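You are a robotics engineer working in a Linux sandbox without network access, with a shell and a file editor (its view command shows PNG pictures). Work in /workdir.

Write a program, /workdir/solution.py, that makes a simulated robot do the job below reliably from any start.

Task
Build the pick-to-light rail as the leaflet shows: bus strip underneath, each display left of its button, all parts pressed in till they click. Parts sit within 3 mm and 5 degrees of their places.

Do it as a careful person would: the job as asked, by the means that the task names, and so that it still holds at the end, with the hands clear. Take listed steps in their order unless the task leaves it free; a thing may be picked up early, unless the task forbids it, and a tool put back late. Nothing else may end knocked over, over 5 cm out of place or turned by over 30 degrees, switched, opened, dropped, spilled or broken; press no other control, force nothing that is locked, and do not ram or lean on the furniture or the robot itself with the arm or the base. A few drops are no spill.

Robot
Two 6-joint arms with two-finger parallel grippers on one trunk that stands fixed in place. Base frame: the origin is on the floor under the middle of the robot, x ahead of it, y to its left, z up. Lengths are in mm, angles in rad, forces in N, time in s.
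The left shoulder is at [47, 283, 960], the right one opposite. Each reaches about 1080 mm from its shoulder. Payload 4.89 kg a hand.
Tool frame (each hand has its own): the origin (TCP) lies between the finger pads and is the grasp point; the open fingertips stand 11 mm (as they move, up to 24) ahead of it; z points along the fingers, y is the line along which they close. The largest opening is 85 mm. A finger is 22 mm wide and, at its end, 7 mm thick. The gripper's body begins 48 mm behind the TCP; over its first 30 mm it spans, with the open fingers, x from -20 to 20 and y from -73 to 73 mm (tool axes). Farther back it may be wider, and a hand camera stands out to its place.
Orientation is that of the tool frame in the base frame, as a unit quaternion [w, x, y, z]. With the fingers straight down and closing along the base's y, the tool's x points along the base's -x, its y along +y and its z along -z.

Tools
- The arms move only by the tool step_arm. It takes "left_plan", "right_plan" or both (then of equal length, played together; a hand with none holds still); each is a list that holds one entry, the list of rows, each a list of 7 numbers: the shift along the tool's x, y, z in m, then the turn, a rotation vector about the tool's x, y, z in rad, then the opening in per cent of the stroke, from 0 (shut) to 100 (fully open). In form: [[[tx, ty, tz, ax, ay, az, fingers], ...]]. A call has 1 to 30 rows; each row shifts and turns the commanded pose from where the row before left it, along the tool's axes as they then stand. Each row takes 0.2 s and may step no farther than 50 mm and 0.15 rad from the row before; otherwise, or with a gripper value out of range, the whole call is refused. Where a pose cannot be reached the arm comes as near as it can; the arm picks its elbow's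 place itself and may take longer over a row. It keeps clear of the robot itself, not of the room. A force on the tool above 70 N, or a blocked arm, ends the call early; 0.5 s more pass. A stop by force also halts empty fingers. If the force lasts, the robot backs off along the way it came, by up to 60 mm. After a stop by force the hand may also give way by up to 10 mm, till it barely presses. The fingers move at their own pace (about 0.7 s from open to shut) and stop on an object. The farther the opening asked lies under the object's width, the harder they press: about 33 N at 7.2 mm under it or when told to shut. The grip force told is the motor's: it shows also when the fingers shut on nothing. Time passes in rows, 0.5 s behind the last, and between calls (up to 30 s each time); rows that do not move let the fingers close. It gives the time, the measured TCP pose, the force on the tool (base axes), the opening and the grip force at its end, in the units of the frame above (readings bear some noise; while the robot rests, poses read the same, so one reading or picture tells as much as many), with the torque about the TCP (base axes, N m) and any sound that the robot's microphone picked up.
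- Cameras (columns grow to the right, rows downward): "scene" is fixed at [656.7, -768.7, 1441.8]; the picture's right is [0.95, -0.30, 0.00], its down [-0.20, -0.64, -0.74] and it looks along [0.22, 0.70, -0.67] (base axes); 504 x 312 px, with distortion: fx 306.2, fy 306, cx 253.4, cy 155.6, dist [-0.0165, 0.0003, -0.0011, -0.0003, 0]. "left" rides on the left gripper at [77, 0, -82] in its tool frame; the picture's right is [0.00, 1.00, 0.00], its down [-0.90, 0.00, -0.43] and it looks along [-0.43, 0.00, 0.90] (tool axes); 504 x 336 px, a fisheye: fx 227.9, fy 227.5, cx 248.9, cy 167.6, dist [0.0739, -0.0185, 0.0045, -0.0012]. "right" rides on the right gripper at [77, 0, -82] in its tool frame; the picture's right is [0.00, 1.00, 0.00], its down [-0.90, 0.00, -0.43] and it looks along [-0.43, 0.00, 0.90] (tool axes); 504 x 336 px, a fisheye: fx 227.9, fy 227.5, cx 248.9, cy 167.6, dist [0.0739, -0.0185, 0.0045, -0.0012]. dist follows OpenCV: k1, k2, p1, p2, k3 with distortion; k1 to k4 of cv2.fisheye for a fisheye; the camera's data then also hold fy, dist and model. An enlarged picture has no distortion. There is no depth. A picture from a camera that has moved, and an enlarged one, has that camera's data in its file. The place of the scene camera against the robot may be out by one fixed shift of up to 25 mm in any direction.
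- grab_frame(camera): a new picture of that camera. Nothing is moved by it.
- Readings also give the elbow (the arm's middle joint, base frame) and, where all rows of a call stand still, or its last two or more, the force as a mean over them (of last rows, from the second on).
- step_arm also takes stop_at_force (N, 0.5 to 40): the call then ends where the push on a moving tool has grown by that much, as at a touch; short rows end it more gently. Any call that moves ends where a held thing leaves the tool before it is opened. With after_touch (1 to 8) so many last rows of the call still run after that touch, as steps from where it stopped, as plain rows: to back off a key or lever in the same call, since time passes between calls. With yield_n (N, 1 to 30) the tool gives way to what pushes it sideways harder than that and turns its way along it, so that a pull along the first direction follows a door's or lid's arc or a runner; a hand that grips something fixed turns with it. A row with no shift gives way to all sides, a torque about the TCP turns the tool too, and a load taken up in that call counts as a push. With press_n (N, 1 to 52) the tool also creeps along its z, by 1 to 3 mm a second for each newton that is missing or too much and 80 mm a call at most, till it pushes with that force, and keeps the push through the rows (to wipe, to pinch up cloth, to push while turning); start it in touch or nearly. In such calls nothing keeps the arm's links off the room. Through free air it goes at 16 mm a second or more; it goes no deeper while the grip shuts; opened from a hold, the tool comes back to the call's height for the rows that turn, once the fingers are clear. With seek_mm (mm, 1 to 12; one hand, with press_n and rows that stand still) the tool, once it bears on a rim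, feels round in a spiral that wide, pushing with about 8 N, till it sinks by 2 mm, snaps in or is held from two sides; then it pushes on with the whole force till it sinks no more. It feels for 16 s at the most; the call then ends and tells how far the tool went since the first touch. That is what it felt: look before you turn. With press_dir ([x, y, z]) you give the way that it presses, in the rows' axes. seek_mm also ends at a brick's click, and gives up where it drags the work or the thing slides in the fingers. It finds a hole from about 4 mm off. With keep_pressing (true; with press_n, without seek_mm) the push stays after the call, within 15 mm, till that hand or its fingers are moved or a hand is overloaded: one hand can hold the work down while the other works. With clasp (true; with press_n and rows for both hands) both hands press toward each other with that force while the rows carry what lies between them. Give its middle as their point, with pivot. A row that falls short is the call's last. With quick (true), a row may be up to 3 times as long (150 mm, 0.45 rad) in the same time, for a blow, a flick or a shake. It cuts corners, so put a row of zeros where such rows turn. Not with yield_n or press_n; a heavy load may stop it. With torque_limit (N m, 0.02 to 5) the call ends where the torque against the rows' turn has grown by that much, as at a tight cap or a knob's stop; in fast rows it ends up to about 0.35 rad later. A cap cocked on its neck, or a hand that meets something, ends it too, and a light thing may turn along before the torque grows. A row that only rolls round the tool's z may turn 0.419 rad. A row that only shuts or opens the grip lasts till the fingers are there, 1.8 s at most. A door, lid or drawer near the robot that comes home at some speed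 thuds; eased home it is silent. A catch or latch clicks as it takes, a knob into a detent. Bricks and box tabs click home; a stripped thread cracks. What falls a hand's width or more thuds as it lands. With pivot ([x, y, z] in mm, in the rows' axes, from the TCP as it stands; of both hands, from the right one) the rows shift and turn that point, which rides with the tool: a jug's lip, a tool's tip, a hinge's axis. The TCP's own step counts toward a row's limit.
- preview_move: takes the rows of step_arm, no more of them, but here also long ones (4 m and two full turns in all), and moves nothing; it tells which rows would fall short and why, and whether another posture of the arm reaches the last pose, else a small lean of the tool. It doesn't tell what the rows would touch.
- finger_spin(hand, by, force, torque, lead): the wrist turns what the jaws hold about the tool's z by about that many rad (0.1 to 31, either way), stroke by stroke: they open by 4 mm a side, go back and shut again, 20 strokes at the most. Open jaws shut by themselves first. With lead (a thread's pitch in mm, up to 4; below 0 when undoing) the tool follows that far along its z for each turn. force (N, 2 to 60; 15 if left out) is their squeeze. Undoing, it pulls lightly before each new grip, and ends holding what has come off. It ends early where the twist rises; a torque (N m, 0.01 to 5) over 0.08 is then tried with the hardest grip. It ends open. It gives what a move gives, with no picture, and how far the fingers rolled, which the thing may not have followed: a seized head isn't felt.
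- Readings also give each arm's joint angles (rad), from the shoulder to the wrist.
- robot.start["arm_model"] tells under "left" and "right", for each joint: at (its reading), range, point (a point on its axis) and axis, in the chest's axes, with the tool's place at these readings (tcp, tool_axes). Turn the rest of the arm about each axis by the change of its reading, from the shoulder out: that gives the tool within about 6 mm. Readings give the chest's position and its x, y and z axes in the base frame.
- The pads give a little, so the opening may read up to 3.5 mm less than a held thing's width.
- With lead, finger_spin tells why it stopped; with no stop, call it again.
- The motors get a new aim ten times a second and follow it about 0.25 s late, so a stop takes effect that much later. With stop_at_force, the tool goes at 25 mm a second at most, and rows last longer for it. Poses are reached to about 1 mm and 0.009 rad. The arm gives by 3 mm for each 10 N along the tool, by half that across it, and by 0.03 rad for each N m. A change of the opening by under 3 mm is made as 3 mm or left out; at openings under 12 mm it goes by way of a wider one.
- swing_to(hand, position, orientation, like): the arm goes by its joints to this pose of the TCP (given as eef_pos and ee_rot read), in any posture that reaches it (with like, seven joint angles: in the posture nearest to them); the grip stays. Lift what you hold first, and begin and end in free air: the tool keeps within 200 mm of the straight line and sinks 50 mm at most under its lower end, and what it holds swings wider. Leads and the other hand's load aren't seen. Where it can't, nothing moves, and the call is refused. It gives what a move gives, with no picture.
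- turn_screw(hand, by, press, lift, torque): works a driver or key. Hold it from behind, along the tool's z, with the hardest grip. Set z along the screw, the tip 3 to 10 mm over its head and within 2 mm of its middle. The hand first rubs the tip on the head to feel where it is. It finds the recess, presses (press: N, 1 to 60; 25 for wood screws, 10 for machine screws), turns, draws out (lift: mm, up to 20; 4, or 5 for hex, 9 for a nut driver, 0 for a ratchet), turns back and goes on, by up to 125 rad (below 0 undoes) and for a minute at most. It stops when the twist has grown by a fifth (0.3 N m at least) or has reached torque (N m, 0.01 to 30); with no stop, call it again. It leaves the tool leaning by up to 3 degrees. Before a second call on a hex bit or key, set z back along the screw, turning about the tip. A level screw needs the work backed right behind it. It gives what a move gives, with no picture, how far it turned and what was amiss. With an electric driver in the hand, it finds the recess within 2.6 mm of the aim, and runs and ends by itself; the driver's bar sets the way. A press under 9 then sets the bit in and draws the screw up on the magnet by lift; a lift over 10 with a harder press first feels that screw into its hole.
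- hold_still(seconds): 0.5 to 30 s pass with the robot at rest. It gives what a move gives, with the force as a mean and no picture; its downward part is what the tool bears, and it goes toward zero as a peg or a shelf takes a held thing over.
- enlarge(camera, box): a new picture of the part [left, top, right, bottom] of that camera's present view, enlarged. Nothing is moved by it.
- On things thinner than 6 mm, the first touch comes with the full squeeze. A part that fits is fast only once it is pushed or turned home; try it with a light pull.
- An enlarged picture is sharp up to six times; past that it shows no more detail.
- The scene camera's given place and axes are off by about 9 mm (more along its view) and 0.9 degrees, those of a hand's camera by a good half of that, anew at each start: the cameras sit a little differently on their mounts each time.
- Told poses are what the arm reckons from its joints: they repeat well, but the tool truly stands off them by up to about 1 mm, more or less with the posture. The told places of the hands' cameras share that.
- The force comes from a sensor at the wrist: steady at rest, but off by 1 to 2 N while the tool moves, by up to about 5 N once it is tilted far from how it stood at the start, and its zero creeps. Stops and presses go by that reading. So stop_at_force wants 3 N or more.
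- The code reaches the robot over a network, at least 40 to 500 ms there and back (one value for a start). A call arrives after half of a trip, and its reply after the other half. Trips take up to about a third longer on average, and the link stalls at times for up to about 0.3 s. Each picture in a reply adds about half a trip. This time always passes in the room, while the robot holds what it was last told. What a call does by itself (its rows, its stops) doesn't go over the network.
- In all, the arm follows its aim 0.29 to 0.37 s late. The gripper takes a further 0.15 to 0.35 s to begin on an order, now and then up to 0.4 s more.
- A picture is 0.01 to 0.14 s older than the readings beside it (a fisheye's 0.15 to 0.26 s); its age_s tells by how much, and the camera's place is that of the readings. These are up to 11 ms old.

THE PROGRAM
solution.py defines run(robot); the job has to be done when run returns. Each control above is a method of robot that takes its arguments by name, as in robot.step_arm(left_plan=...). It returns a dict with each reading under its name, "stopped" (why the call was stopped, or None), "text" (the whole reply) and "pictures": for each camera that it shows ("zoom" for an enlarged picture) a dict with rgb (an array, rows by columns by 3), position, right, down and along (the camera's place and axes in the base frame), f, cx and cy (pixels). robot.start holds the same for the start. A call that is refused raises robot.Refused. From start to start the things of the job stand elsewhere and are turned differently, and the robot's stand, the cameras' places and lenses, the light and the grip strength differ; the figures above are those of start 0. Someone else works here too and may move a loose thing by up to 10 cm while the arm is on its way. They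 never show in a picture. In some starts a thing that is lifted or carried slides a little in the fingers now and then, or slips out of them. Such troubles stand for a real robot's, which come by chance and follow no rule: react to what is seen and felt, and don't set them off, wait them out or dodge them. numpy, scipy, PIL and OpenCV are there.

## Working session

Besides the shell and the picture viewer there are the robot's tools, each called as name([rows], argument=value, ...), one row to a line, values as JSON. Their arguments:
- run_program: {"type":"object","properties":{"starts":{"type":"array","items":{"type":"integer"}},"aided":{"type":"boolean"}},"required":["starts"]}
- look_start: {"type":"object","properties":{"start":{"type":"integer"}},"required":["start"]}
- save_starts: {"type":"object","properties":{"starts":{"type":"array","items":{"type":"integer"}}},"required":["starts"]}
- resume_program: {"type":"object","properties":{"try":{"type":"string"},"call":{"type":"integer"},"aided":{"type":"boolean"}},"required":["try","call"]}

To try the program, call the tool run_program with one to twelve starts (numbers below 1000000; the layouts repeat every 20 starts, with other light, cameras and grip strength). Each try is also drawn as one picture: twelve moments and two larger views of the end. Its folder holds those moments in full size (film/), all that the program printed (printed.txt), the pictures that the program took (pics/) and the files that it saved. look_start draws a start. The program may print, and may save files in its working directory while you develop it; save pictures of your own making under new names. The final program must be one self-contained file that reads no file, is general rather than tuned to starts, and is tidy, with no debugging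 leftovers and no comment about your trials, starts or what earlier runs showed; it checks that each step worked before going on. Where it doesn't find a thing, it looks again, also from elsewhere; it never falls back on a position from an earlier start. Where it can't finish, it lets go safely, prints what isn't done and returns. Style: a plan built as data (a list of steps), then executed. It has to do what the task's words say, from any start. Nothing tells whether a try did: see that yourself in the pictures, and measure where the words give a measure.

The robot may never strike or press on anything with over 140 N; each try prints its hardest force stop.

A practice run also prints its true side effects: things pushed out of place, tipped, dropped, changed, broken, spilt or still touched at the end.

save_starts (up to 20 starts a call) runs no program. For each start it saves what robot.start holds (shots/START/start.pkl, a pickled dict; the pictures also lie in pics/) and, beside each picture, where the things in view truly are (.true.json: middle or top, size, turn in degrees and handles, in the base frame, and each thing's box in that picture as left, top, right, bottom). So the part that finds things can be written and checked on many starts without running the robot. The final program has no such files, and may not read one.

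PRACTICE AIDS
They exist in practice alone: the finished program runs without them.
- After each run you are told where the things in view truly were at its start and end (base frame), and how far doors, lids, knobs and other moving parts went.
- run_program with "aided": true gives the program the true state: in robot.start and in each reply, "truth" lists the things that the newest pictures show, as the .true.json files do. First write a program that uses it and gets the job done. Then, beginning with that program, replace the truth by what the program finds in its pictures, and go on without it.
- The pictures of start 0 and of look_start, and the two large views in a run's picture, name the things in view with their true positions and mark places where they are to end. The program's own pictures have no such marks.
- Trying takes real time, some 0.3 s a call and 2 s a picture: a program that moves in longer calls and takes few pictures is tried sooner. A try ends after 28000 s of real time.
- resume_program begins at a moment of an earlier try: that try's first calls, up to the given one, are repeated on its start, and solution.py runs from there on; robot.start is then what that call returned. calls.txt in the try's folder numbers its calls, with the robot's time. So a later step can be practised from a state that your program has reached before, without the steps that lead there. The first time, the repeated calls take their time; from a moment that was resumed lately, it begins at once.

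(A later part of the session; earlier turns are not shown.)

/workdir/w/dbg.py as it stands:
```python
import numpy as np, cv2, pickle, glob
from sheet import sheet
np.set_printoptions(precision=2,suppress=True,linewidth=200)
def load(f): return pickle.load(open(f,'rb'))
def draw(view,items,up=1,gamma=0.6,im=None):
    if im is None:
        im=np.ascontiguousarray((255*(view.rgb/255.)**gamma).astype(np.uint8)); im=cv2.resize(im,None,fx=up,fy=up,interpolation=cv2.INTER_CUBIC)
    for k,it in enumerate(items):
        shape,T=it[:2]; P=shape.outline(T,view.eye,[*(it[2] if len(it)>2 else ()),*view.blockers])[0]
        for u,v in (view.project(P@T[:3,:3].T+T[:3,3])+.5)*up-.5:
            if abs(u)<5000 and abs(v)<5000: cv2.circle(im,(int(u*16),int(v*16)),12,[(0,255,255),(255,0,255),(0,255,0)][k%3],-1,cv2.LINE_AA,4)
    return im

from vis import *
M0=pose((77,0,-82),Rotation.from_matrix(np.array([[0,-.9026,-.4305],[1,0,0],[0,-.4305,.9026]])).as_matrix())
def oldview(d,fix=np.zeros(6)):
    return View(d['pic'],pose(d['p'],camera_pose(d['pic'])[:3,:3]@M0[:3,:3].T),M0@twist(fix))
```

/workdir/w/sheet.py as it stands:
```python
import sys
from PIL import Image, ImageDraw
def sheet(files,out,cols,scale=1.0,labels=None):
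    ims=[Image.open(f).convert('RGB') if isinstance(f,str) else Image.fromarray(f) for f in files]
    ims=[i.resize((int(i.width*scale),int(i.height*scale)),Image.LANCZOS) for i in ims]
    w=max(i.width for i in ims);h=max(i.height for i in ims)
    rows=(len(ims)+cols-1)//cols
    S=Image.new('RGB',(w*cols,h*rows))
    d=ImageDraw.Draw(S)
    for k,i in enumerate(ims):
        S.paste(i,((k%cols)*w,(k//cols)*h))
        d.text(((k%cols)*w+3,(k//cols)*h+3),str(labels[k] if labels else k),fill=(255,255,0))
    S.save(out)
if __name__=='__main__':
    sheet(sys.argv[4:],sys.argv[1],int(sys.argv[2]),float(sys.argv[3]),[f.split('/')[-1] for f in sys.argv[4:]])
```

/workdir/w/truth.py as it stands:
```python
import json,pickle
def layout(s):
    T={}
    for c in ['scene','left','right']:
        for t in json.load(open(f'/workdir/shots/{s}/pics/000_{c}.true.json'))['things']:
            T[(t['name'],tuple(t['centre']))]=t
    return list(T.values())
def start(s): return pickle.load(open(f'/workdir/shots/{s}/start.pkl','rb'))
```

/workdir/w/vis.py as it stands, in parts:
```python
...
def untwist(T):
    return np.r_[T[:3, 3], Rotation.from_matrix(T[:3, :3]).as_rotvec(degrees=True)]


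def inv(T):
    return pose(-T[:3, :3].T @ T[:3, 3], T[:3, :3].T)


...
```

```bash
cd /workdir; cat solution.py | tail -20; cd w; python -c "
from truth import *
import json
for s in range(20):
    L=layout(s)
    print(s,' | '.join(f\"{t['name']}{t['centre'][:2]}{t.get('yaw')}\" for t in sorted(L,key=lambda t:t['name'])))
" | sed 's/, /,/g' | cut -c1-700 | head -4; ls ../runs; ls ../runs/009*
```

```text
    finally: self.robot=rob
    f=sys._getframe(1); tag=f.f_code.co_name
    if tag.startswith('<'): tag=f.f_back.f_code.co_name
    _pk.dump(dict(pic=got['pictures']['zoom'],tool=v.tool,eef=self.tool,mount=self.mount,told=self.told_mount,side=self.side,o=self.opening,tag=tag,box=got['box'],truth=got.get('truth')),open(f'v{_n[0]:03d}.pkl','wb'))
    v.n=_n[0]; _n[0]+=1
    return v
Arm.look=_rec_look
def square(x,y,half,z=TABLE): return corners(box((x-half,x+half),(y-half,y+half),(z,z)))
def run(robot):
    import time
    arms=[Arm(robot,s) for s in('left','right')]
    park=lambda a:a.move(hand_pose((480,560*a.sign,1040)))
    park(arms[1])
    for a in arms:
        s=a.sign
        for y in(110,330,550):
            a.move(hand_pose((820,s*y,1040),-90*s))
            if y==550: a.look(apply(a.tool,corners(box((-11,11),(-54,54),(-26,12)))))
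            for x in(730,940): a.look(square(x,s*y,160))
        park(a)
0 bay lamp[914.0,327.0]162.0 | bus strip[734.0,32.0]-90.0 | button module[1038.0,-46.0]-144.0 | button module[674.0,65.0]119.0 | light rail channel[843.0,-38.0]-84.0 | long display module[966.0,-358.0]-132.0 | narrow blank cover[871.0,467.0]-136.0 | narrow blank cover[948.0,76.0]-71.0 | rail end cap[691.0,-260.0]138.0 | rail end cap[954.0,257.0]86.0 | short display module[702.0,324.0]-158.0 | short display module[785.0,-431.0]-56.0 | wide blank cover[963.0,-219.0]-3.0 | wide blank cover[835.0,272.0]-31.0
1 bay lamp[944.0,273.0]-165.0 | bus strip[713.0,-50.0]-90.0 | button module[650.0,-221.0]72.0 | button module[834.0,362.0]-141.0 | light rail channel[795.0,-44.0]-86.0 | long display module[688.0,-352.0]80.0 | narrow blank cover[853.0,249.0]180.0 | narrow blank cover[656.0,-136.0]58.0 | rail end cap[895.0,-14.0]-17.0 | rail end cap[913.0,127.0]139.0 | short display module[647.0,227.0]-27.0 | short display module[900.0,-139.0]-3.0 | wide blank cover[931.0,-362.0]-171.0 | wide blank cover[636.0,55.0]-130.0
2 bay lamp[750.0,349.0]-33.0 | bus strip[648.0,25.0]95.0 | button module[936.0,-225.0]-172.0 | button module[928.0,214.0]-20.0 | light rail channel[812.0,6.0]-91.0 | long display module[675.0,-317.0]-77.0 | narrow blank cover[735.0,181.0]173.0 | narrow blank cover[889.0,122.0]-30.0 | rail end cap[946.0,111.0]-72.0 | rail end cap[961.0,-101.0]159.0 | short display module[667.0,386.0]22.0 | short display module[727.0,-60.0]-6.0 | wide blank cover[882.0,-120.0]57.0 | wide blank cover[914.0,294.0]-3.0
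3 bay lamp[650.0,203.0]-11.0 | bus strip[728.0,145.0]-87.0 | button module[651.0,-72.0]-87.0 | button module[877.0,344.0]6.0 | light rail channel[813.0,200.0]-90.0 | long display module[670.0,-244.0]86.0 | narrow blank cover[666.0,527.0]121.0 | narrow blank cover[948.0,311.0]-143.0 | rail end cap[918.0,160.0]-170.0 | rail end cap[989.0,530.0]-179.0 | short display module[902.0,437.0]-98.0 | short display module[936.0,-198.0]124.0 | wide blank cover[944.0,88.0]-15.0 | wide blank cover[813.0,599.0]-125.0
002_start1
003_start19
004_start19
005_start19
006_start19
007_start19
008_start19
009_start19
calls.txt
film
film.png
log.pkl
pics
printed.txt
solution.py
```

run_program(starts=[0,1,2,3,4,5,6,7,8,9,10,11], aided=true)

```text
start 0: the program ran to its end; ended at 30 s after 23 calls; force stops 0; side effects: none; picture: runs/010_start0/film.png
truly, at the start (base frame, mm): light rail channel middle [843.0, -38.0, 749.0], turned -84.0 degrees; bus strip middle [734.0, 32.0, 754.0], turned -90.0 degrees; rail end cap middle [691.0, -260.0, 748.0], turned 138.0 degrees; long display module middle [966.0, -358.0, 751.0], turned -132.0 degrees; narrow blank cover middle [871.0, 467.0, 749.0], turned -136.0 degrees; short display module middle [702.0, 324.0, 751.0], turned -158.0 degrees; wide blank cover middle [963.0, -219.0, 749.0], turned -3.0 degrees; button module middle [1038.0, -46.0, 751.0], turned -144.0 degrees; narrow blank cover middle [948.0, 76.0, 749.0], turned -71.0 degrees; short display module middle [785.0, -431.0, 751.0], turned -56.0 degrees; wide blank cover middle [835.0, 272.0, 749.0], turned -31.0 degrees; button module middle [674.0, 65.0, 751.0], turned 119.0 degrees; bay lamp middle [914.0, 327.0, 757.0], turned 162.0 degrees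; rail end cap middle [954.0, 257.0, 748.0], turned 86.0 degrees
truly, at the end (base frame, mm): light rail channel middle [843.0, -38.0, 749.0], turned -84.0 degrees; bus strip middle [734.0, 32.0, 754.0], turned -90.0 degrees; rail end cap middle [691.0, -260.0, 748.0], turned 138.0 degrees; long display module middle [966.0, -358.0, 751.0], turned -132.0 degrees; narrow blank cover middle [871.0, 467.0, 749.0], turned -136.0 degrees; short display module middle [702.0, 324.0, 751.0], turned -158.0 degrees; wide blank cover middle [963.0, -219.0, 749.0], turned -3.0 degrees; button module middle [1038.0, -46.0, 751.0], turned -144.0 degrees; narrow blank cover middle [948.0, 76.0, 749.0], turned -71.0 degrees; short display module middle [785.0, -431.0, 751.0], turned -56.0 degrees; wide blank cover middle [835.0, 272.0, 749.0], turned -31.0 degrees; button module middle [674.0, 65.0, 751.0], turned 119.0 degrees; bay lamp middle [914.0, 327.0, 757.0], turned 162.0 degrees; rail end cap middle [954.0, 257.0, 748.0], turned 86.0 degrees

start 1: the program ran to its end; ended at 33 s after 23 calls; force stops 0; side effects: none; picture: runs/010_start1/film.png
truly, at the start (base frame, mm): light rail channel middle [795.0, -44.0, 749.0], turned -86.0 degrees; bus strip middle [713.0, -50.0, 754.0], turned -90.0 degrees; rail end cap middle [895.0, -14.0, 748.0], turned -17.0 degrees; long display module middle [688.0, -352.0, 751.0], turned 80.0 degrees; narrow blank cover middle [853.0, 249.0, 749.0], turned 180.0 degrees; short display module middle [647.0, 227.0, 751.0], turned -27.0 degrees; wide blank cover middle [931.0, -362.0, 749.0], turned -171.0 degrees; button module middle [650.0, -221.0, 751.0], turned 72.0 degrees; narrow blank cover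 middle [656.0, -136.0, 749.0], turned 58.0 degrees; short display module middle [900.0, -139.0, 751.0], turned -3.0 degrees; wide blank cover middle [636.0, 55.0, 749.0], turned -130.0 degrees; button module middle [834.0, 362.0, 751.0], turned -141.0 degrees; bay lamp middle [944.0, 273.0, 757.0], turned -165.0 degrees; rail end cap middle [913.0, 127.0, 748.0], turned 139.0 degrees
truly, at the end (base frame, mm): light rail channel middle [795.0, -44.0, 749.0], turned -86.0 degrees; bus strip middle [713.0, -50.0, 754.0], turned -90.0 degrees; rail end cap middle [895.0, -14.0, 748.0], turned -17.0 degrees; long display module middle [688.0, -352.0, 751.0], turned 80.0 degrees; narrow blank cover middle [853.0, 249.0, 749.0], turned 180.0 degrees; short display module middle [647.0, 227.0, 751.0], turned -27.0 degrees; wide blank cover middle [931.0, -362.0, 749.0], turned -171.0 degrees; button module middle [650.0, -221.0, 751.0], turned 72.0 degrees; narrow blank cover middle [656.0, -136.0, 749.0], turned 58.0 degrees; short display module middle [900.0, -139.0, 751.0], turned -3.0 degrees; wide blank cover middle [636.0, 55.0, 749.0], turned -130.0 degrees; button module middle [834.0, 362.0, 751.0], turned -141.0 degrees; bay lamp middle [944.0, 273.0, 757.0], turned -165.0 degrees; rail end cap middle [913.0, 127.0, 748.0], turned 139.0 degrees

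start 2: the program ran to its end; ended at 27 s after 23 calls; force stops 0; side effects: none; picture: runs/010_start2/film.png
truly, at the start (base frame, mm): light rail channel middle [812.0, 6.0, 749.0], turned -91.0 degrees; bus strip middle [648.0, 25.0, 754.0], turned 95.0 degrees; rail end cap middle [946.0, 111.0, 748.0], turned -72.0 degrees; long display module middle [675.0, -317.0, 751.0], turned -77.0 degrees; narrow blank cover middle [735.0, 181.0, 749.0], turned 173.0 degrees; short display module middle [667.0, 386.0, 751.0], turned 22.0 degrees; wide blank cover middle [882.0, -120.0, 749.0], turned 57.0 degrees; button module middle [936.0, -225.0, 751.0], turned -172.0 degrees; narrow blank cover middle [889.0, 122.0, 749.0], turned -30.0 degrees; short display module middle [727.0, -60.0, 751.0], turned -6.0 degrees; wide blank cover middle [914.0, 294.0, 749.0], turned -3.0 degrees; button module middle [928.0, 214.0, 751.0], turned -20.0 degrees; bay lamp middle [750.0, 349.0, 757.0], turned -33.0 degrees; rail end cap middle [961.0, -101.0, 748.0], turned 159.0 degrees
truly, at the end (base frame, mm): light rail channel middle [812.0, 6.0, 749.0], turned -91.0 degrees; bus strip middle [648.0, 25.0, 754.0], turned 95.0 degrees; rail end cap middle [946.0, 111.0, 748.0], turned -72.0 degrees; long display module middle [675.0, -317.0, 751.0], turned -77.0 degrees; narrow blank cover middle [735.0, 181.0, 749.0], turned 173.0 degrees; short display module middle [667.0, 386.0, 751.0], turned 22.0 degrees; wide blank cover middle [882.0, -120.0, 749.0], turned 57.0 degrees; button module middle [936.0, -225.0, 751.0], turned -172.0 degrees; narrow blank cover middle [889.0, 122.0, 749.0], turned -30.0 degrees; short display module middle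 [727.0, -60.0, 751.0], turned -6.0 degrees; wide blank cover middle [914.0, 294.0, 749.0], turned -3.0 degrees; button module middle [928.0, 214.0, 751.0], turned -20.0 degrees; bay lamp middle [750.0, 349.0, 757.0], turned -33.0 degrees; rail end cap middle [961.0, -101.0, 748.0], turned 159.0 degrees

start 3: the program ran to its end; ended at 26 s after 23 calls; force stops 0; side effects: none; picture: runs/010_start3/film.png
truly, at the start (base frame, mm): light rail channel middle [813.0, 200.0, 749.0], turned -90.0 degrees; bus strip middle [728.0, 145.0, 754.0], turned -87.0 degrees; rail end cap middle [918.0, 160.0, 748.0], turned -170.0 degrees; long display module middle [670.0, -244.0, 751.0], turned 86.0 degrees; narrow blank cover middle [666.0, 527.0, 749.0], turned 121.0 degrees; short display module middle [902.0, 437.0, 751.0], turned -98.0 degrees; wide blank cover middle [944.0, 88.0, 749.0], turned -15.0 degrees; button module middle [651.0, -72.0, 751.0], turned -87.0 degrees; narrow blank cover middle [948.0, 311.0, 749.0], turned -143.0 degrees; short display module middle [936.0, -198.0, 751.0], turned 124.0 degrees; wide blank cover middle [813.0, 599.0, 749.0], turned -125.0 degrees; button module middle [877.0, 344.0, 751.0], turned 6.0 degrees; bay lamp middle [650.0, 203.0, 757.0], turned -11.0 degrees; rail end cap middle [989.0, 530.0, 748.0], turned -179.0 degrees
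truly, at the end (base frame, mm): light rail channel middle [813.0, 200.0, 749.0], turned -90.0 degrees; bus strip middle [728.0, 145.0, 754.0], turned -87.0 degrees; rail end cap middle [918.0, 160.0, 748.0], turned -170.0 degrees; long display module middle [670.0, -244.0, 751.0], turned 86.0 degrees; narrow blank cover middle [666.0, 527.0, 749.0], turned 121.0 degrees; short display module middle [902.0, 437.0, 751.0], turned -98.0 degrees; wide blank cover middle [944.0, 88.0, 749.0], turned -15.0 degrees; button module middle [651.0, -72.0, 751.0], turned -87.0 degrees; narrow blank cover middle [948.0, 311.0, 749.0], turned -143.0 degrees; short display module middle [936.0, -198.0, 751.0], turned 124.0 degrees; wide blank cover middle [813.0, 599.0, 749.0], turned -125.0 degrees; button module middle [877.0, 344.0, 751.0], turned 6.0 degrees; bay lamp middle [650.0, 203.0, 757.0], turned -11.0 degrees; rail end cap middle [989.0, 530.0, 748.0], turned -179.0 degrees

start 4: the program ran to its end; ended at 26 s after 23 calls; force stops 0; side effects: none; picture: runs/010_start4/film.png
truly, at the start (base frame, mm): light rail channel middle [826.0, -111.0, 749.0], turned -91.0 degrees; bus strip middle [626.0, -112.0, 754.0], turned -91.0 degrees; rail end cap middle [712.0, -221.0, 748.0], turned -1.0 degrees; long display module middle [841.0, -552.0, 751.0], turned -126.0 degrees; narrow blank cover middle [758.0, -66.0, 749.0], turned 147.0 degrees; short display module middle [828.0, 214.0, 751.0], turned -90.0 degrees; wide blank cover middle [758.0, -498.0, 749.0], turned 31.0 degrees; button module middle [947.0, -291.0, 751.0], turned 6.0 degrees; narrow blank cover middle [758.0, -235.0, 749.0], turned 12.0 degrees; short display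 module middle [964.0, -518.0, 751.0], turned -158.0 degrees; wide blank cover middle [923.0, 288.0, 749.0], turned 94.0 degrees; button module middle [715.0, 65.0, 751.0], turned -23.0 degrees; bay lamp middle [952.0, 161.0, 757.0], turned -168.0 degrees; rail end cap middle [878.0, 372.0, 748.0], turned 142.0 degrees
truly, at the end (base frame, mm): light rail channel middle [826.0, -111.0, 749.0], turned -91.0 degrees; bus strip middle [626.0, -112.0, 754.0], turned -91.0 degrees; rail end cap middle [712.0, -221.0, 748.0], turned -1.0 degrees; long display module middle [841.0, -552.0, 751.0], turned -126.0 degrees; narrow blank cover middle [758.0, -66.0, 749.0], turned 147.0 degrees; short display module middle [828.0, 214.0, 751.0], turned -90.0 degrees; wide blank cover middle [758.0, -498.0, 749.0], turned 31.0 degrees; button module middle [947.0, -291.0, 751.0], turned 6.0 degrees; narrow blank cover middle [758.0, -235.0, 749.0], turned 12.0 degrees; short display module middle [964.0, -518.0, 751.0], turned -158.0 degrees; wide blank cover middle [923.0, 288.0, 749.0], turned 94.0 degrees; button module middle [715.0, 65.0, 751.0], turned -23.0 degrees; bay lamp middle [952.0, 161.0, 757.0], turned -168.0 degrees; rail end cap middle [878.0, 372.0, 748.0], turned 142.0 degrees

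start 5: the program ran to its end; ended at 32 s after 23 calls; force stops 0; side effects: none; picture: runs/010_start5/film.png
truly, at the start (base frame, mm): light rail channel middle [796.0, -28.0, 749.0], turned -86.0 degrees; bus strip middle [663.0, -23.0, 754.0], turned -85.0 degrees; rail end cap middle [742.0, -375.0, 748.0], turned 169.0 degrees; long display module middle [899.0, -344.0, 751.0], turned 67.0 degrees; narrow blank cover middle [1064.0, 81.0, 749.0], turned 107.0 degrees; short display module middle [787.0, 304.0, 751.0], turned -54.0 degrees; wide blank cover middle [886.0, -257.0, 749.0], turned -7.0 degrees; button module middle [641.0, -351.0, 751.0], turned -113.0 degrees; narrow blank cover middle [985.0, -283.0, 749.0], turned 172.0 degrees; short display module middle [906.0, -143.0, 751.0], turned -144.0 degrees; wide blank cover middle [708.0, 390.0, 749.0], turned 16.0 degrees; button module middle [815.0, 439.0, 751.0], turned -94.0 degrees; bay lamp middle [925.0, 384.0, 757.0], turned -32.0 degrees; rail end cap middle [948.0, 289.0, 748.0], turned 139.0 degrees
truly, at the end (base frame, mm): light rail channel middle [796.0, -28.0, 749.0], turned -86.0 degrees; bus strip middle [663.0, -23.0, 754.0], turned -85.0 degrees; rail end cap middle [742.0, -375.0, 748.0], turned 169.0 degrees; long display module middle [899.0, -344.0, 751.0], turned 67.0 degrees; narrow blank cover middle [1064.0, 81.0, 749.0], turned 107.0 degrees; short display module middle [787.0, 304.0, 751.0], turned -54.0 degrees; wide blank cover middle [886.0, -257.0, 749.0], turned -7.0 degrees; button module middle [641.0, -351.0, 751.0], turned -113.0 degrees; narrow blank cover middle [985.0, -283.0, 749.0], turned 172.0 degrees; short display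 module middle [906.0, -143.0, 751.0], turned -144.0 degrees; wide blank cover middle [708.0, 390.0, 749.0], turned 16.0 degrees; button module middle [815.0, 439.0, 751.0], turned -94.0 degrees; bay lamp middle [925.0, 384.0, 757.0], turned -32.0 degrees; rail end cap middle [948.0, 289.0, 748.0], turned 139.0 degrees

start 6: the program ran to its end; ended at 26 s after 23 calls; force stops 0; side effects: none; picture: runs/010_start6/film.png
truly, at the start (base frame, mm): light rail channel middle [812.0, -26.0, 749.0], turned -89.0 degrees; bus strip middle [714.0, 79.0, 754.0], turned -93.0 degrees; rail end cap middle [911.0, 69.0, 748.0], turned 117.0 degrees; long display module middle [964.0, -329.0, 751.0], turned -16.0 degrees; narrow blank cover middle [799.0, 389.0, 749.0], turned 66.0 degrees; short display module middle [964.0, 331.0, 751.0], turned -46.0 degrees; wide blank cover middle [708.0, -191.0, 749.0], turned -17.0 degrees; button module middle [682.0, -361.0, 751.0], turned 141.0 degrees; narrow blank cover middle [884.0, -124.0, 749.0], turned -100.0 degrees; short display module middle [762.0, -347.0, 751.0], turned 52.0 degrees; wide blank cover middle [962.0, 162.0, 749.0], turned 116.0 degrees; button module middle [840.0, 265.0, 751.0], turned 176.0 degrees; bay lamp middle [636.0, 243.0, 757.0], turned -63.0 degrees; rail end cap middle [935.0, 5.0, 748.0], turned -141.0 degrees
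truly, at the end (base frame, mm): light rail channel middle [812.0, -26.0, 749.0], turned -89.0 degrees; bus strip middle [714.0, 79.0, 754.0], turned -93.0 degrees; rail end cap middle [911.0, 69.0, 748.0], turned 117.0 degrees; long display module middle [964.0, -329.0, 751.0], turned -16.0 degrees; narrow blank cover middle [799.0, 389.0, 749.0], turned 66.0 degrees; short display module middle [964.0, 331.0, 751.0], turned -46.0 degrees; wide blank cover middle [708.0, -191.0, 749.0], turned -17.0 degrees; button module middle [682.0, -361.0, 751.0], turned 141.0 degrees; narrow blank cover middle [884.0, -124.0, 749.0], turned -100.0 degrees; short display module middle [762.0, -347.0, 751.0], turned 52.0 degrees; wide blank cover middle [962.0, 162.0, 749.0], turned 116.0 degrees; button module middle [840.0, 265.0, 751.0], turned 176.0 degrees; bay lamp middle [636.0, 243.0, 757.0], turned -63.0 degrees; rail end cap middle [935.0, 5.0, 748.0], turned -141.0 degrees

start 7: the program ran to its end; ended at 27 s after 23 calls; force stops 0; side effects: none; picture: runs/010_start7/film.png
truly, at the start (base frame, mm): light rail channel middle [822.0, 266.0, 749.0], turned -85.0 degrees; bus strip middle [615.0, 120.0, 754.0], turned 93.0 degrees; rail end cap middle [723.0, -8.0, 748.0], turned 115.0 degrees; long display module middle [748.0, -339.0, 751.0], turned 143.0 degrees; narrow blank cover middle [952.0, 28.0, 749.0], turned -6.0 degrees; short display module middle [708.0, 366.0, 751.0], turned 40.0 degrees; wide blank cover middle [630.0, -159.0, 749.0], turned 52.0 degrees; button module middle [867.0, -228.0, 751.0], turned -70.0 degrees; narrow blank cover middle [967.0, 108.0, 749.0], turned 79.0 degrees; short display module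 middle [705.0, -131.0, 751.0], turned 73.0 degrees; wide blank cover middle [896.0, 448.0, 749.0], turned 176.0 degrees; button module middle [717.0, 57.0, 751.0], turned -110.0 degrees; bay lamp middle [932.0, 304.0, 757.0], turned -165.0 degrees; rail end cap middle [738.0, 526.0, 748.0], turned 169.0 degrees
truly, at the end (base frame, mm): light rail channel middle [822.0, 266.0, 749.0], turned -85.0 degrees; bus strip middle [615.0, 120.0, 754.0], turned 93.0 degrees; rail end cap middle [723.0, -8.0, 748.0], turned 115.0 degrees; long display module middle [748.0, -339.0, 751.0], turned 143.0 degrees; narrow blank cover middle [952.0, 28.0, 749.0], turned -6.0 degrees; short display module middle [708.0, 366.0, 751.0], turned 40.0 degrees; wide blank cover middle [630.0, -159.0, 749.0], turned 52.0 degrees; button module middle [867.0, -228.0, 751.0], turned -70.0 degrees; narrow blank cover middle [967.0, 108.0, 749.0], turned 79.0 degrees; short display module middle [705.0, -131.0, 751.0], turned 73.0 degrees; wide blank cover middle [896.0, 448.0, 749.0], turned 176.0 degrees; button module middle [717.0, 57.0, 751.0], turned -110.0 degrees; bay lamp middle [932.0, 304.0, 757.0], turned -165.0 degrees; rail end cap middle [738.0, 526.0, 748.0], turned 169.0 degrees

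start 8: the program ran to its end; ended at 32 s after 23 calls; force stops 0; side effects: none; picture: runs/010_start8/film.png
truly, at the start (base frame, mm): light rail channel middle [800.0, 41.0, 749.0], turned -89.0 degrees; bus strip middle [724.0, 111.0, 754.0], turned -94.0 degrees; rail end cap middle [901.0, 171.0, 748.0], turned 3.0 degrees; long display module middle [879.0, -53.0, 751.0], turned 105.0 degrees; narrow blank cover middle [983.0, 391.0, 749.0], turned -77.0 degrees; short display module middle [679.0, 446.0, 751.0], turned -164.0 degrees; wide blank cover middle [962.0, -64.0, 749.0], turned 127.0 degrees; button module middle [637.0, -78.0, 751.0], turned 124.0 degrees; narrow blank cover middle [837.0, -281.0, 749.0], turned -2.0 degrees; short display module middle [947.0, -185.0, 751.0], turned -180.0 degrees; wide blank cover middle [979.0, 59.0, 749.0], turned -16.0 degrees; button module middle [833.0, 329.0, 751.0], turned -130.0 degrees; bay lamp middle [777.0, 498.0, 757.0], turned 146.0 degrees; rail end cap middle [618.0, 199.0, 748.0], turned 62.0 degrees
truly, at the end (base frame, mm): light rail channel middle [800.0, 41.0, 749.0], turned -89.0 degrees; bus strip middle [724.0, 111.0, 754.0], turned -94.0 degrees; rail end cap middle [901.0, 171.0, 748.0], turned 3.0 degrees; long display module middle [879.0, -53.0, 751.0], turned 105.0 degrees; narrow blank cover middle [983.0, 391.0, 749.0], turned -77.0 degrees; short display module middle [679.0, 446.0, 751.0], turned -164.0 degrees; wide blank cover middle [962.0, -64.0, 749.0], turned 127.0 degrees; button module middle [637.0, -78.0, 751.0], turned 124.0 degrees; narrow blank cover middle [837.0, -281.0, 749.0], turned -2.0 degrees; short display module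 middle [947.0, -185.0, 751.0], turned -180.0 degrees; wide blank cover middle [979.0, 59.0, 749.0], turned -16.0 degrees; button module middle [833.0, 329.0, 751.0], turned -130.0 degrees; bay lamp middle [777.0, 498.0, 757.0], turned 146.0 degrees; rail end cap middle [618.0, 199.0, 748.0], turned 62.0 degrees

start 9: the program ran to its end; ended at 29 s after 23 calls; force stops 0; side effects: none; picture: runs/010_start9/film.png
truly, at the start (base frame, mm): light rail channel middle [828.0, 2.0, 749.0], turned -94.0 degrees; bus strip middle [713.0, 50.0, 754.0], turned -90.0 degrees; rail end cap middle [663.0, -186.0, 748.0], turned 7.0 degrees; long display module middle [945.0, -395.0, 751.0], turned 44.0 degrees; narrow blank cover middle [890.0, 387.0, 749.0], turned -167.0 degrees; short display module middle [955.0, 176.0, 751.0], turned 158.0 degrees; wide blank cover middle [950.0, -297.0, 749.0], turned -111.0 degrees; button module middle [647.0, -398.0, 751.0], turned 19.0 degrees; narrow blank cover middle [758.0, -17.0, 749.0], turned -165.0 degrees; short display module middle [956.0, -102.0, 751.0], turned 100.0 degrees; wide blank cover middle [912.0, 4.0, 749.0], turned 160.0 degrees; button module middle [820.0, 366.0, 751.0], turned -33.0 degrees; bay lamp middle [639.0, 287.0, 757.0], turned -131.0 degrees; rail end cap middle [967.0, 326.0, 748.0], turned -176.0 degrees
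truly, at the end (base frame, mm): light rail channel middle [828.0, 2.0, 749.0], turned -94.0 degrees; bus strip middle [713.0, 50.0, 754.0], turned -90.0 degrees; rail end cap middle [663.0, -186.0, 748.0], turned 7.0 degrees; long display module middle [945.0, -395.0, 751.0], turned 44.0 degrees; narrow blank cover middle [890.0, 387.0, 749.0], turned -167.0 degrees; short display module middle [955.0, 176.0, 751.0], turned 158.0 degrees; wide blank cover middle [950.0, -297.0, 749.0], turned -111.0 degrees; button module middle [647.0, -398.0, 751.0], turned 19.0 degrees; narrow blank cover middle [758.0, -17.0, 749.0], turned -165.0 degrees; short display module middle [956.0, -102.0, 751.0], turned 100.0 degrees; wide blank cover middle [912.0, 4.0, 749.0], turned 160.0 degrees; button module middle [820.0, 366.0, 751.0], turned -33.0 degrees; bay lamp middle [639.0, 287.0, 757.0], turned -131.0 degrees; rail end cap middle [967.0, 326.0, 748.0], turned -176.0 degrees

start 10: the program ran to its end; ended at 37 s after 23 calls; force stops 0; side effects: none; picture: runs/010_start10/film.png
truly, at the start (base frame, mm): light rail channel middle [781.0, 116.0, 749.0], turned -88.0 degrees; bus strip middle [719.0, 97.0, 754.0], turned -90.0 degrees; rail end cap middle [817.0, -185.0, 748.0], turned 98.0 degrees; long display module middle [700.0, -271.0, 751.0], turned -169.0 degrees; narrow blank cover middle [865.0, 516.0, 749.0], turned -44.0 degrees; short display module middle [785.0, 426.0, 751.0], turned -124.0 degrees; wide blank cover middle [857.0, 9.0, 749.0], turned -58.0 degrees; button module middle [645.0, 116.0, 751.0], turned 108.0 degrees; narrow blank cover middle [928.0, 236.0, 749.0], turned 89.0 degrees; short display module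 middle [968.0, -129.0, 751.0], turned -53.0 degrees; wide blank cover middle [926.0, 418.0, 749.0], turned 168.0 degrees; button module middle [650.0, 206.0, 751.0], turned 30.0 degrees; bay lamp middle [664.0, 296.0, 757.0], turned -89.0 degrees; rail end cap middle [906.0, 73.0, 748.0], turned 124.0 degrees
truly, at the end (base frame, mm): light rail channel middle [781.0, 116.0, 749.0], turned -88.0 degrees; bus strip middle [719.0, 97.0, 754.0], turned -90.0 degrees; rail end cap middle [817.0, -185.0, 748.0], turned 98.0 degrees; long display module middle [700.0, -271.0, 751.0], turned -169.0 degrees; narrow blank cover middle [865.0, 516.0, 749.0], turned -44.0 degrees; short display module middle [785.0, 426.0, 751.0], turned -124.0 degrees; wide blank cover middle [857.0, 9.0, 749.0], turned -58.0 degrees; button module middle [645.0, 116.0, 751.0], turned 108.0 degrees; narrow blank cover middle [928.0, 236.0, 749.0], turned 89.0 degrees; short display module middle [968.0, -129.0, 751.0], turned -53.0 degrees; wide blank cover middle [926.0, 418.0, 749.0], turned 168.0 degrees; button module middle [650.0, 206.0, 751.0], turned 30.0 degrees; bay lamp middle [664.0, 296.0, 757.0], turned -89.0 degrees; rail end cap middle [906.0, 73.0, 748.0], turned 124.0 degrees

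start 11: the program ran to its end; ended at 29 s after 23 calls; force stops 0; side effects: none; picture: runs/010_start11/film.png
truly, at the start (base frame, mm): light rail channel middle [832.0, 22.0, 749.0], turned -91.0 degrees; bus strip middle [758.0, 28.0, 754.0], turned -93.0 degrees; rail end cap middle [920.0, 156.0, 748.0], turned 46.0 degrees; long display module middle [867.0, -352.0, 751.0], turned -44.0 degrees; narrow blank cover middle [981.0, 53.0, 749.0], turned -102.0 degrees; short display module middle [683.0, 49.0, 751.0], turned -75.0 degrees; wide blank cover middle [948.0, -440.0, 749.0], turned 34.0 degrees; button module middle [1026.0, -211.0, 751.0], turned 171.0 degrees; narrow blank cover middle [923.0, -145.0, 749.0], turned 97.0 degrees; short display module middle [751.0, -390.0, 751.0], turned 0.0 degrees; wide blank cover middle [963.0, -30.0, 749.0], turned -169.0 degrees; button module middle [941.0, 246.0, 751.0], turned -10.0 degrees; bay lamp middle [714.0, 340.0, 757.0], turned -178.0 degrees; rail end cap middle [1010.0, 186.0, 748.0], turned 1.0 degrees
truly, at the end (base frame, mm): light rail channel middle [832.0, 22.0, 749.0], turned -91.0 degrees; bus strip middle [758.0, 28.0, 754.0], turned -93.0 degrees; rail end cap middle [920.0, 156.0, 748.0], turned 46.0 degrees; long display module middle [867.0, -352.0, 751.0], turned -44.0 degrees; narrow blank cover middle [981.0, 53.0, 749.0], turned -102.0 degrees; short display module middle [683.0, 49.0, 751.0], turned -75.0 degrees; wide blank cover middle [948.0, -440.0, 749.0], turned 34.0 degrees; button module middle [1026.0, -211.0, 751.0], turned 171.0 degrees; short display module middle [751.0, -390.0, 751.0], turned 0.0 degrees; wide blank cover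 middle [963.0, -30.0, 749.0], turned -169.0 degrees; button module middle [941.0, 246.0, 751.0], turned -10.0 degrees; bay lamp middle [714.0, 340.0, 757.0], turned -178.0 degrees; rail end cap middle [1010.0, 186.0, 748.0], turned 1.0 degrees
```

```bash
cd /workdir; ls -la --time-style=full-iso runs/010_start*/v000.pkl runs/010_start*/film.png | awk '{print $7,$9}' | sort | head -30; cd w; cat > t.py <<'E'
from dbg import *
import sys
s=int(sys.argv[1])
D=[load(f) for f in sorted(glob.glob(f'../runs/010_start{s}/v*.pkl'))]
for d in D: print(d['side'],d['box'],d['pic']['rgb'].shape,round(d['pic']['f']),round(d['pic']['cx']),round(d['pic']['cy']),d['tool'][:3,3],untwist(inv(M0)@d['told']))
sheet([d['pic']['rgb'] for d in D],'a.png',5,0.7)
E
python t.py 2
```

```text
00:00:00.000000000 runs/010_start0/film.png
00:00:00.000000000 runs/010_start1/film.png
00:00:00.000000000 runs/010_start10/film.png
00:00:00.000000000 runs/010_start11/film.png
00:00:00.000000000 runs/010_start2/film.png
00:00:00.000000000 runs/010_start3/film.png
00:00:00.000000000 runs/010_start4/film.png
00:00:00.000000000 runs/010_start5/film.png
00:00:00.000000000 runs/010_start6/film.png
00:00:00.000000000 runs/010_start7/film.png
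00:00:00.000000000 runs/010_start8/film.png
00:00:00.000000000 runs/010_start9/film.png
20:49:17.879592639 runs/010_start0/v000.pkl
20:49:18.284416428 runs/010_start8/v000.pkl
20:49:19.213502813 runs/010_start9/v000.pkl
20:49:19.523785205 runs/010_start10/v000.pkl
20:49:43.854379357 runs/010_start4/v000.pkl
20:49:47.202545559 runs/010_start1/v000.pkl
20:49:49.079023414 runs/010_start11/v000.pkl
20:49:51.239358900 runs/010_start3/v000.pkl
20:50:16.114398302 runs/010_start5/v000.pkl
20:50:18.322879661 runs/010_start6/v000.pkl
20:50:22.844120255 runs/010_start2/v000.pkl
20:50:23.291344985 runs/010_start7/v000.pkl
left [91, 74, 300, 123] (504, 504, 3) 466 393 415 [ 819.8  110.  1039.3] [ 0.05  0.15  0.85 -0.05  0.02 -0.08]
left [221, 73, 422, 124] (504, 504, 3) 463 59 418 [ 819.8  110.  1039.3] [ 0.05  0.15  0.85 -0.05  0.02 -0.08]
left [90, 73, 300, 122] (504, 504, 3) 462 394 417 [ 819.4  330.8 1039.9] [ 0.05  0.15  0.85 -0.05  0.02 -0.08]
left [220, 73, 422, 124] (504, 504, 3) 461 61 418 [ 819.4  330.8 1039.9] [ 0.05  0.15  0.85 -0.05  0.02 -0.08]
left [109, 220, 388, 271] (504, 504, 3) 346 253 118 [ 818.7  549.7 1040.4] [ 0.05  0.15  0.85 -0.05  0.02 -0.08]
left [91, 73, 300, 122] (504, 504, 3) 466 393 418 [ 818.7  549.7 1040.4] [ 0.05  0.15  0.85 -0.05  0.02 -0.08]
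left [221, 72, 422, 123] (504, 504, 3) 463 59 421 [ 818.7  549.7 1040.4] [ 0.05  0.15  0.85 -0.05  0.02 -0.08]
right [197, 73, 408, 122] (504, 504, 3) 460 111 416 [ 820.5 -110.3 1040.4] [-0.46  0.02  4.27 -0.03  0.01 -0.  ]
right [74, 72, 278, 124] (504, 504, 3) 454 443 417 [ 820.5 -110.3 1040.4] [-0.46  0.02  4.27 -0.03  0.01 -0.  ]
right [198, 73, 408, 123] (504, 504, 3) 462 110 416 [ 820.4 -330.7 1040.2] [-0.46  0.02  4.27 -0.03  0.01 -0.  ]
right [75, 73, 278, 124] (504, 504, 3) 458 442 417 [ 820.4 -330.7 1040.2] [-0.46  0.02  4.27 -0.03  0.01 -0.  ]
right [106, 222, 394, 275] (504, 504, 3) 331 249 117 [ 820.1 -549.8 1040.2] [-0.46  0.02  4.27 -0.03  0.01 -0.  ]
right [197, 73, 408, 122] (504, 504, 3) 460 111 416 [ 820.1 -549.8 1040.2] [-0.46  0.02  4.27 -0.03  0.01 -0.  ]
right [75, 72, 278, 124] (504, 504, 3) 458 442 418 [ 820.1 -549.8 1040.2] [-0.46  0.02  4.27 -0.03  0.01 -0.  ]
```

View /workdir/w/a.png

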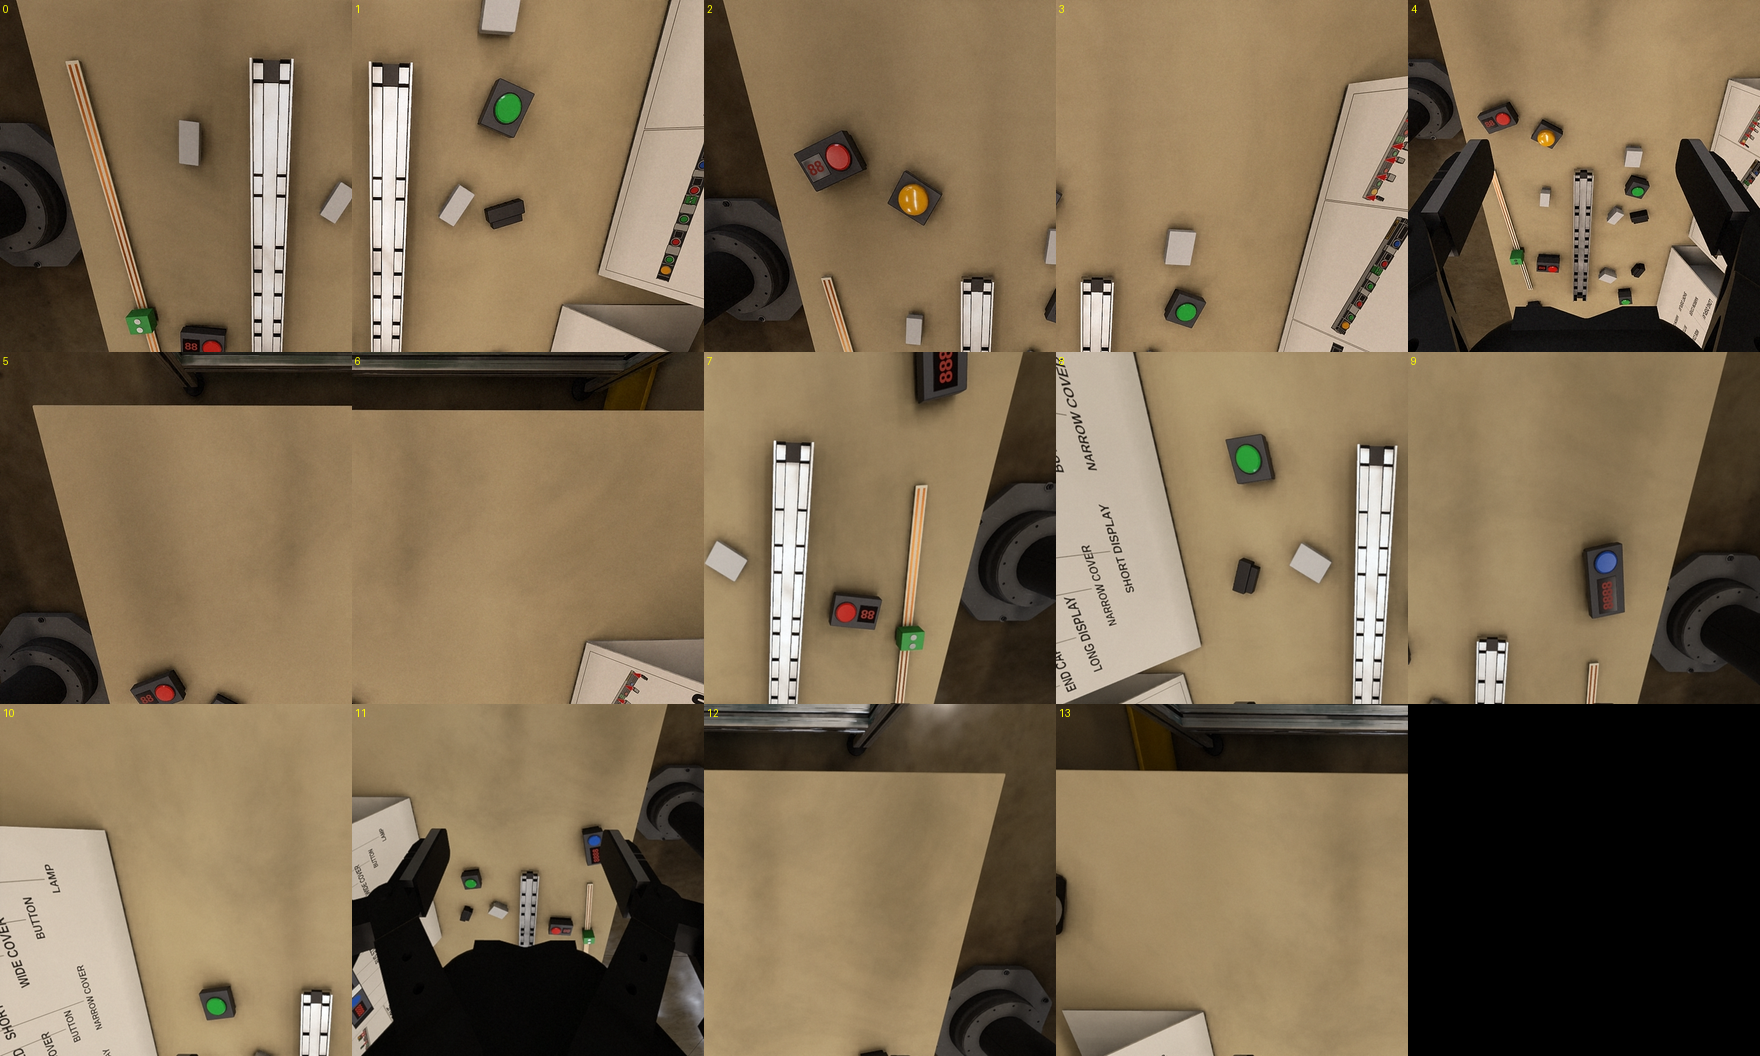

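```bash
cd /workdir/w; ls ../runs/007_start19/ ../runs/008_start19/; cat > t.py <<'E'
from dbg import *
fs=sorted(glob.glob('../runs/007_start19/p*_*.pkl'))
D=[load(f) for f in fs]
print(D[0].keys())
sheet([(255*(d['pic']['rgb']/255.)**0.6).astype(np.uint8) for d in D],'a.png',6,0.6,[f.split('/')[-1] for f in fs])
E
python t.py; cat meas.py
```

```text
../runs/007_start19/:
calls.txt
film
film.png
p0_0.pkl
p0_0.png
p0_1.pkl
p0_1.png
p0_2.pkl
p0_2.png
p10_1.pkl
p10_1.png
p10_2.pkl
p10_2.png
p11_1.pkl
p11_1.png
p11_2.pkl
p11_2.png
p12_1.pkl
p12_1.png
p12_2.pkl
p12_2.png
p13_2.pkl
p13_2.png
p13_3.pkl
p13_3.png
p1_0.pkl
p1_0.png
p1_2.pkl
p1_2.png
p1_3.pkl
p1_3.png
p2_0.pkl
p2_0.png
p2_3.pkl
p2_3.png
p3_0.pkl
p3_0.png
p3_3.pkl
p3_3.png
p4_3.pkl
p4_3.png
p5_0.pkl
p5_0.png
p5_3.pkl
p5_3.png
p6_0.pkl
p6_0.png
p6_1.pkl
p6_1.png
p7_1.pkl
p7_1.png
p8_0.pkl
p8_0.png
p8_3.pkl
p8_3.png
p9_1.pkl
p9_1.png
p9_2.pkl
p9_2.png
pics
printed.txt
solution.py

../runs/008_start19/:
calls.txt
cleft00.pkl
cleft00.png
cleft01.pkl
cleft01.png
cleft02.pkl
cleft02.png
cleft03.pkl
cleft03.png
cleft04.pkl
cleft04.png
cleft05.pkl
cleft05.png
cleft06.pkl
cleft06.png
cleft07.pkl
cleft07.png
cleft08.pkl
cleft08.png
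cleft09.pkl
cleft09.png
cleft10.pkl
cleft10.png
cleft11.pkl
cleft11.png
cright12.pkl
cright12.png
cright13.pkl
cright13.png
cright14.pkl
cright14.png
cright15.pkl
cright15.png
cright16.pkl
cright16.png
cright17.pkl
cright17.png
cright18.pkl
cright18.png
cright19.pkl
cright19.png
cright20.pkl
cright20.png
f0.pkl
f0.png
f20.pkl
f20.png
f38.pkl
f38.png
f55.pkl
f55.png
f70.pkl
f70.png
f85.pkl
f85.png
film
film.png
pics
printed.txt
solution.py
dict_keys(['pic', 'p', 'R', 'truth', 'text'])
import numpy as np, cv2, pickle, sys, glob
from scipy.spatial.transform import Rotation as Rot
from scipy.optimize import least_squares
sys.path.insert(0,'/workdir/w')
class Cam:
    def __init__(s,pic,fix=np.zeros(6)):
        s.pic=pic; s.rgb=pic['rgb']; A=np.array([pic['right'],pic['down'],pic['along']],float)
        u,_,vt=np.linalg.svd(A); A=u@vt
        s.pos=np.array(pic['position'])+A.T@fix[:3]; s.A=Rot.from_rotvec(fix[3:]).as_matrix().T@A
        s.f,s.c=pic['f'],np.array([pic['cx'],pic['cy']])
    def project(s,P):
        q=(P-s.pos)@s.A.T; return s.c+s.f*q[...,:2]/q[...,2:]
def rect(cam,origin,ex,ey,xs,ys):
    X,Y=np.meshgrid(xs,ys); P=np.array(origin)+X[...,None]*np.array(ex)+Y[...,None]*np.array(ey)
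    uv=cam.project(P).astype(np.float32)
    return cv2.remap(cam.rgb,uv[...,0],uv[...,1],cv2.INTER_CUBIC)
from scipy.ndimage import gaussian_filter1d
def box_edges(lo,hi,r=0.,skip=()):
    lo,hi=np.array(lo,float),np.array(hi,float); out=[]; I=np.eye(3)
    for k in range(3):
        i,j=[a for a in range(3) if a!=k]
        for si in(-1,1):
            for sj in(-1,1):
                if any(s in skip for s in((i,si),(j,sj))): continue
                a=np.zeros(3); a[i]=(hi if si>0 else lo)[i]; a[j]=(hi if sj>0 else lo)[j]; b=a.copy(); a[k]=lo[k]; b[k]=hi[k]
                out.append((a,b,si*I[i],sj*I[j],r))
    return out
def hidden(P,eye,boxes):
    d=eye-P; h=np.zeros(len(P),bool)
    for lo,hi in boxes:
        with np.errstate(all='ignore'):
            t0=(np.array(lo)-P)/d; t1=(np.array(hi)-P)/d
        a=np.minimum(t0,t1).max(1); b=np.maximum(t0,t1).min(1)
        h|=(b>np.maximum(a,0)+0.002)
    return h
def points(edges,eye,idx=None,spacing=2.0):
    if idx is None:
        idx=[]
        for e,(a,b,n1,n2,r) in enumerate(edges):
            if (eye-a)@n1<=0 and (eye-a)@n2<=0: continue
            L=np.linalg.norm(b-a); n=int((L-3)/spacing)+1
            if L<3.5: continue
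            idx+=[(e,f,((eye-a)@n1>0)and((eye-a)@n2>0)) for f in (0.5+(np.arange(n)-(n-1)/2)*spacing/L)]
    e=np.array([i[0] for i in idx]); f=np.array([i[1] for i in idx]); cr=np.array([i[2] for i in idx])
    a,b,n1,n2,r=[np.array([x[k] for x in edges])[e] for k in range(5)]
    S=a+(b-a)*f[:,None]; t=(b-a)/np.linalg.norm(b-a,axis=1)[:,None]
    m=np.cross(t,eye-S); m/=np.linalg.norm(m,axis=1)[:,None]; m*=np.sign((m*(n1+n2)).sum(1))[:,None]
    m[cr]=(n1+n2)[cr]/2**.5
    return S+r[:,None]*(m-n1-n2),t,idx,S
def search(cam,P,t,reach):
    uv=cam.project(P); tv=cam.project(P+t)-uv; sc=np.linalg.norm(tv,axis=1); tv/=sc[:,None]; n=np.c_[-tv[:,1],tv[:,0]]
    s=np.arange(-reach-4,reach+4.01,.5); w=np.linspace(-.8,.8,5)
    G=uv[:,None,None]+s[None,:,None,None]*n[:,None,None]+(w[None,None,:,None]*(tv*sc[:,None])[:,None,None])
    G=G.astype(np.float32).reshape(len(P),-1,2)
    pr=cv2.remap(cam.rgb.astype(np.float32),G[...,0],G[...,1],cv2.INTER_LINEAR).reshape(len(P),len(s),5,3).mean(2)
    g=np.linalg.norm(gaussian_filter1d(pr,1.6,axis=1,order=1),axis=2)
    pk=(g[:,1:-1]>=g[:,:-2])&(g[:,1:-1]>g[:,2:])&(abs(s[1:-1])<=reach)
    k=np.argmax(pk*g[:,1:-1]*np.exp(-(s[1:-1]/reach)**2),1)+1; i=np.arange(len(P))
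    off=s[k]+.25*(g[i,k-1]-g[i,k+1])/(g[i,k-1]-2*g[i,k]+g[i,k+1]-1e-9)
    H,W=cam.rgb.shape[:2]
    good=pk[i,k-1]&(g[i,k]>1.5)&(uv[:,0]>5)&(uv[:,0]<W-5)&(uv[:,1]>5)&(uv[:,1]<H-5)
    return uv+off[:,None]*n,n,good
def draw(cam,P,name=None,up=1,extra=None):
    im=np.ascontiguousarray((255*(cam.rgb/255.)**0.6).astype(np.uint8)); im=cv2.resize(im,None,fx=up,fy=up,interpolation=cv2.INTER_CUBIC)
    for u,v in (cam.project(P)+.5)*up-.5:
        if abs(u)<5000 and abs(v)<5000: cv2.circle(im,(int(u*16),int(v*16)),14,(0,255,255),-1,cv2.LINE_AA,4)
    return im
```

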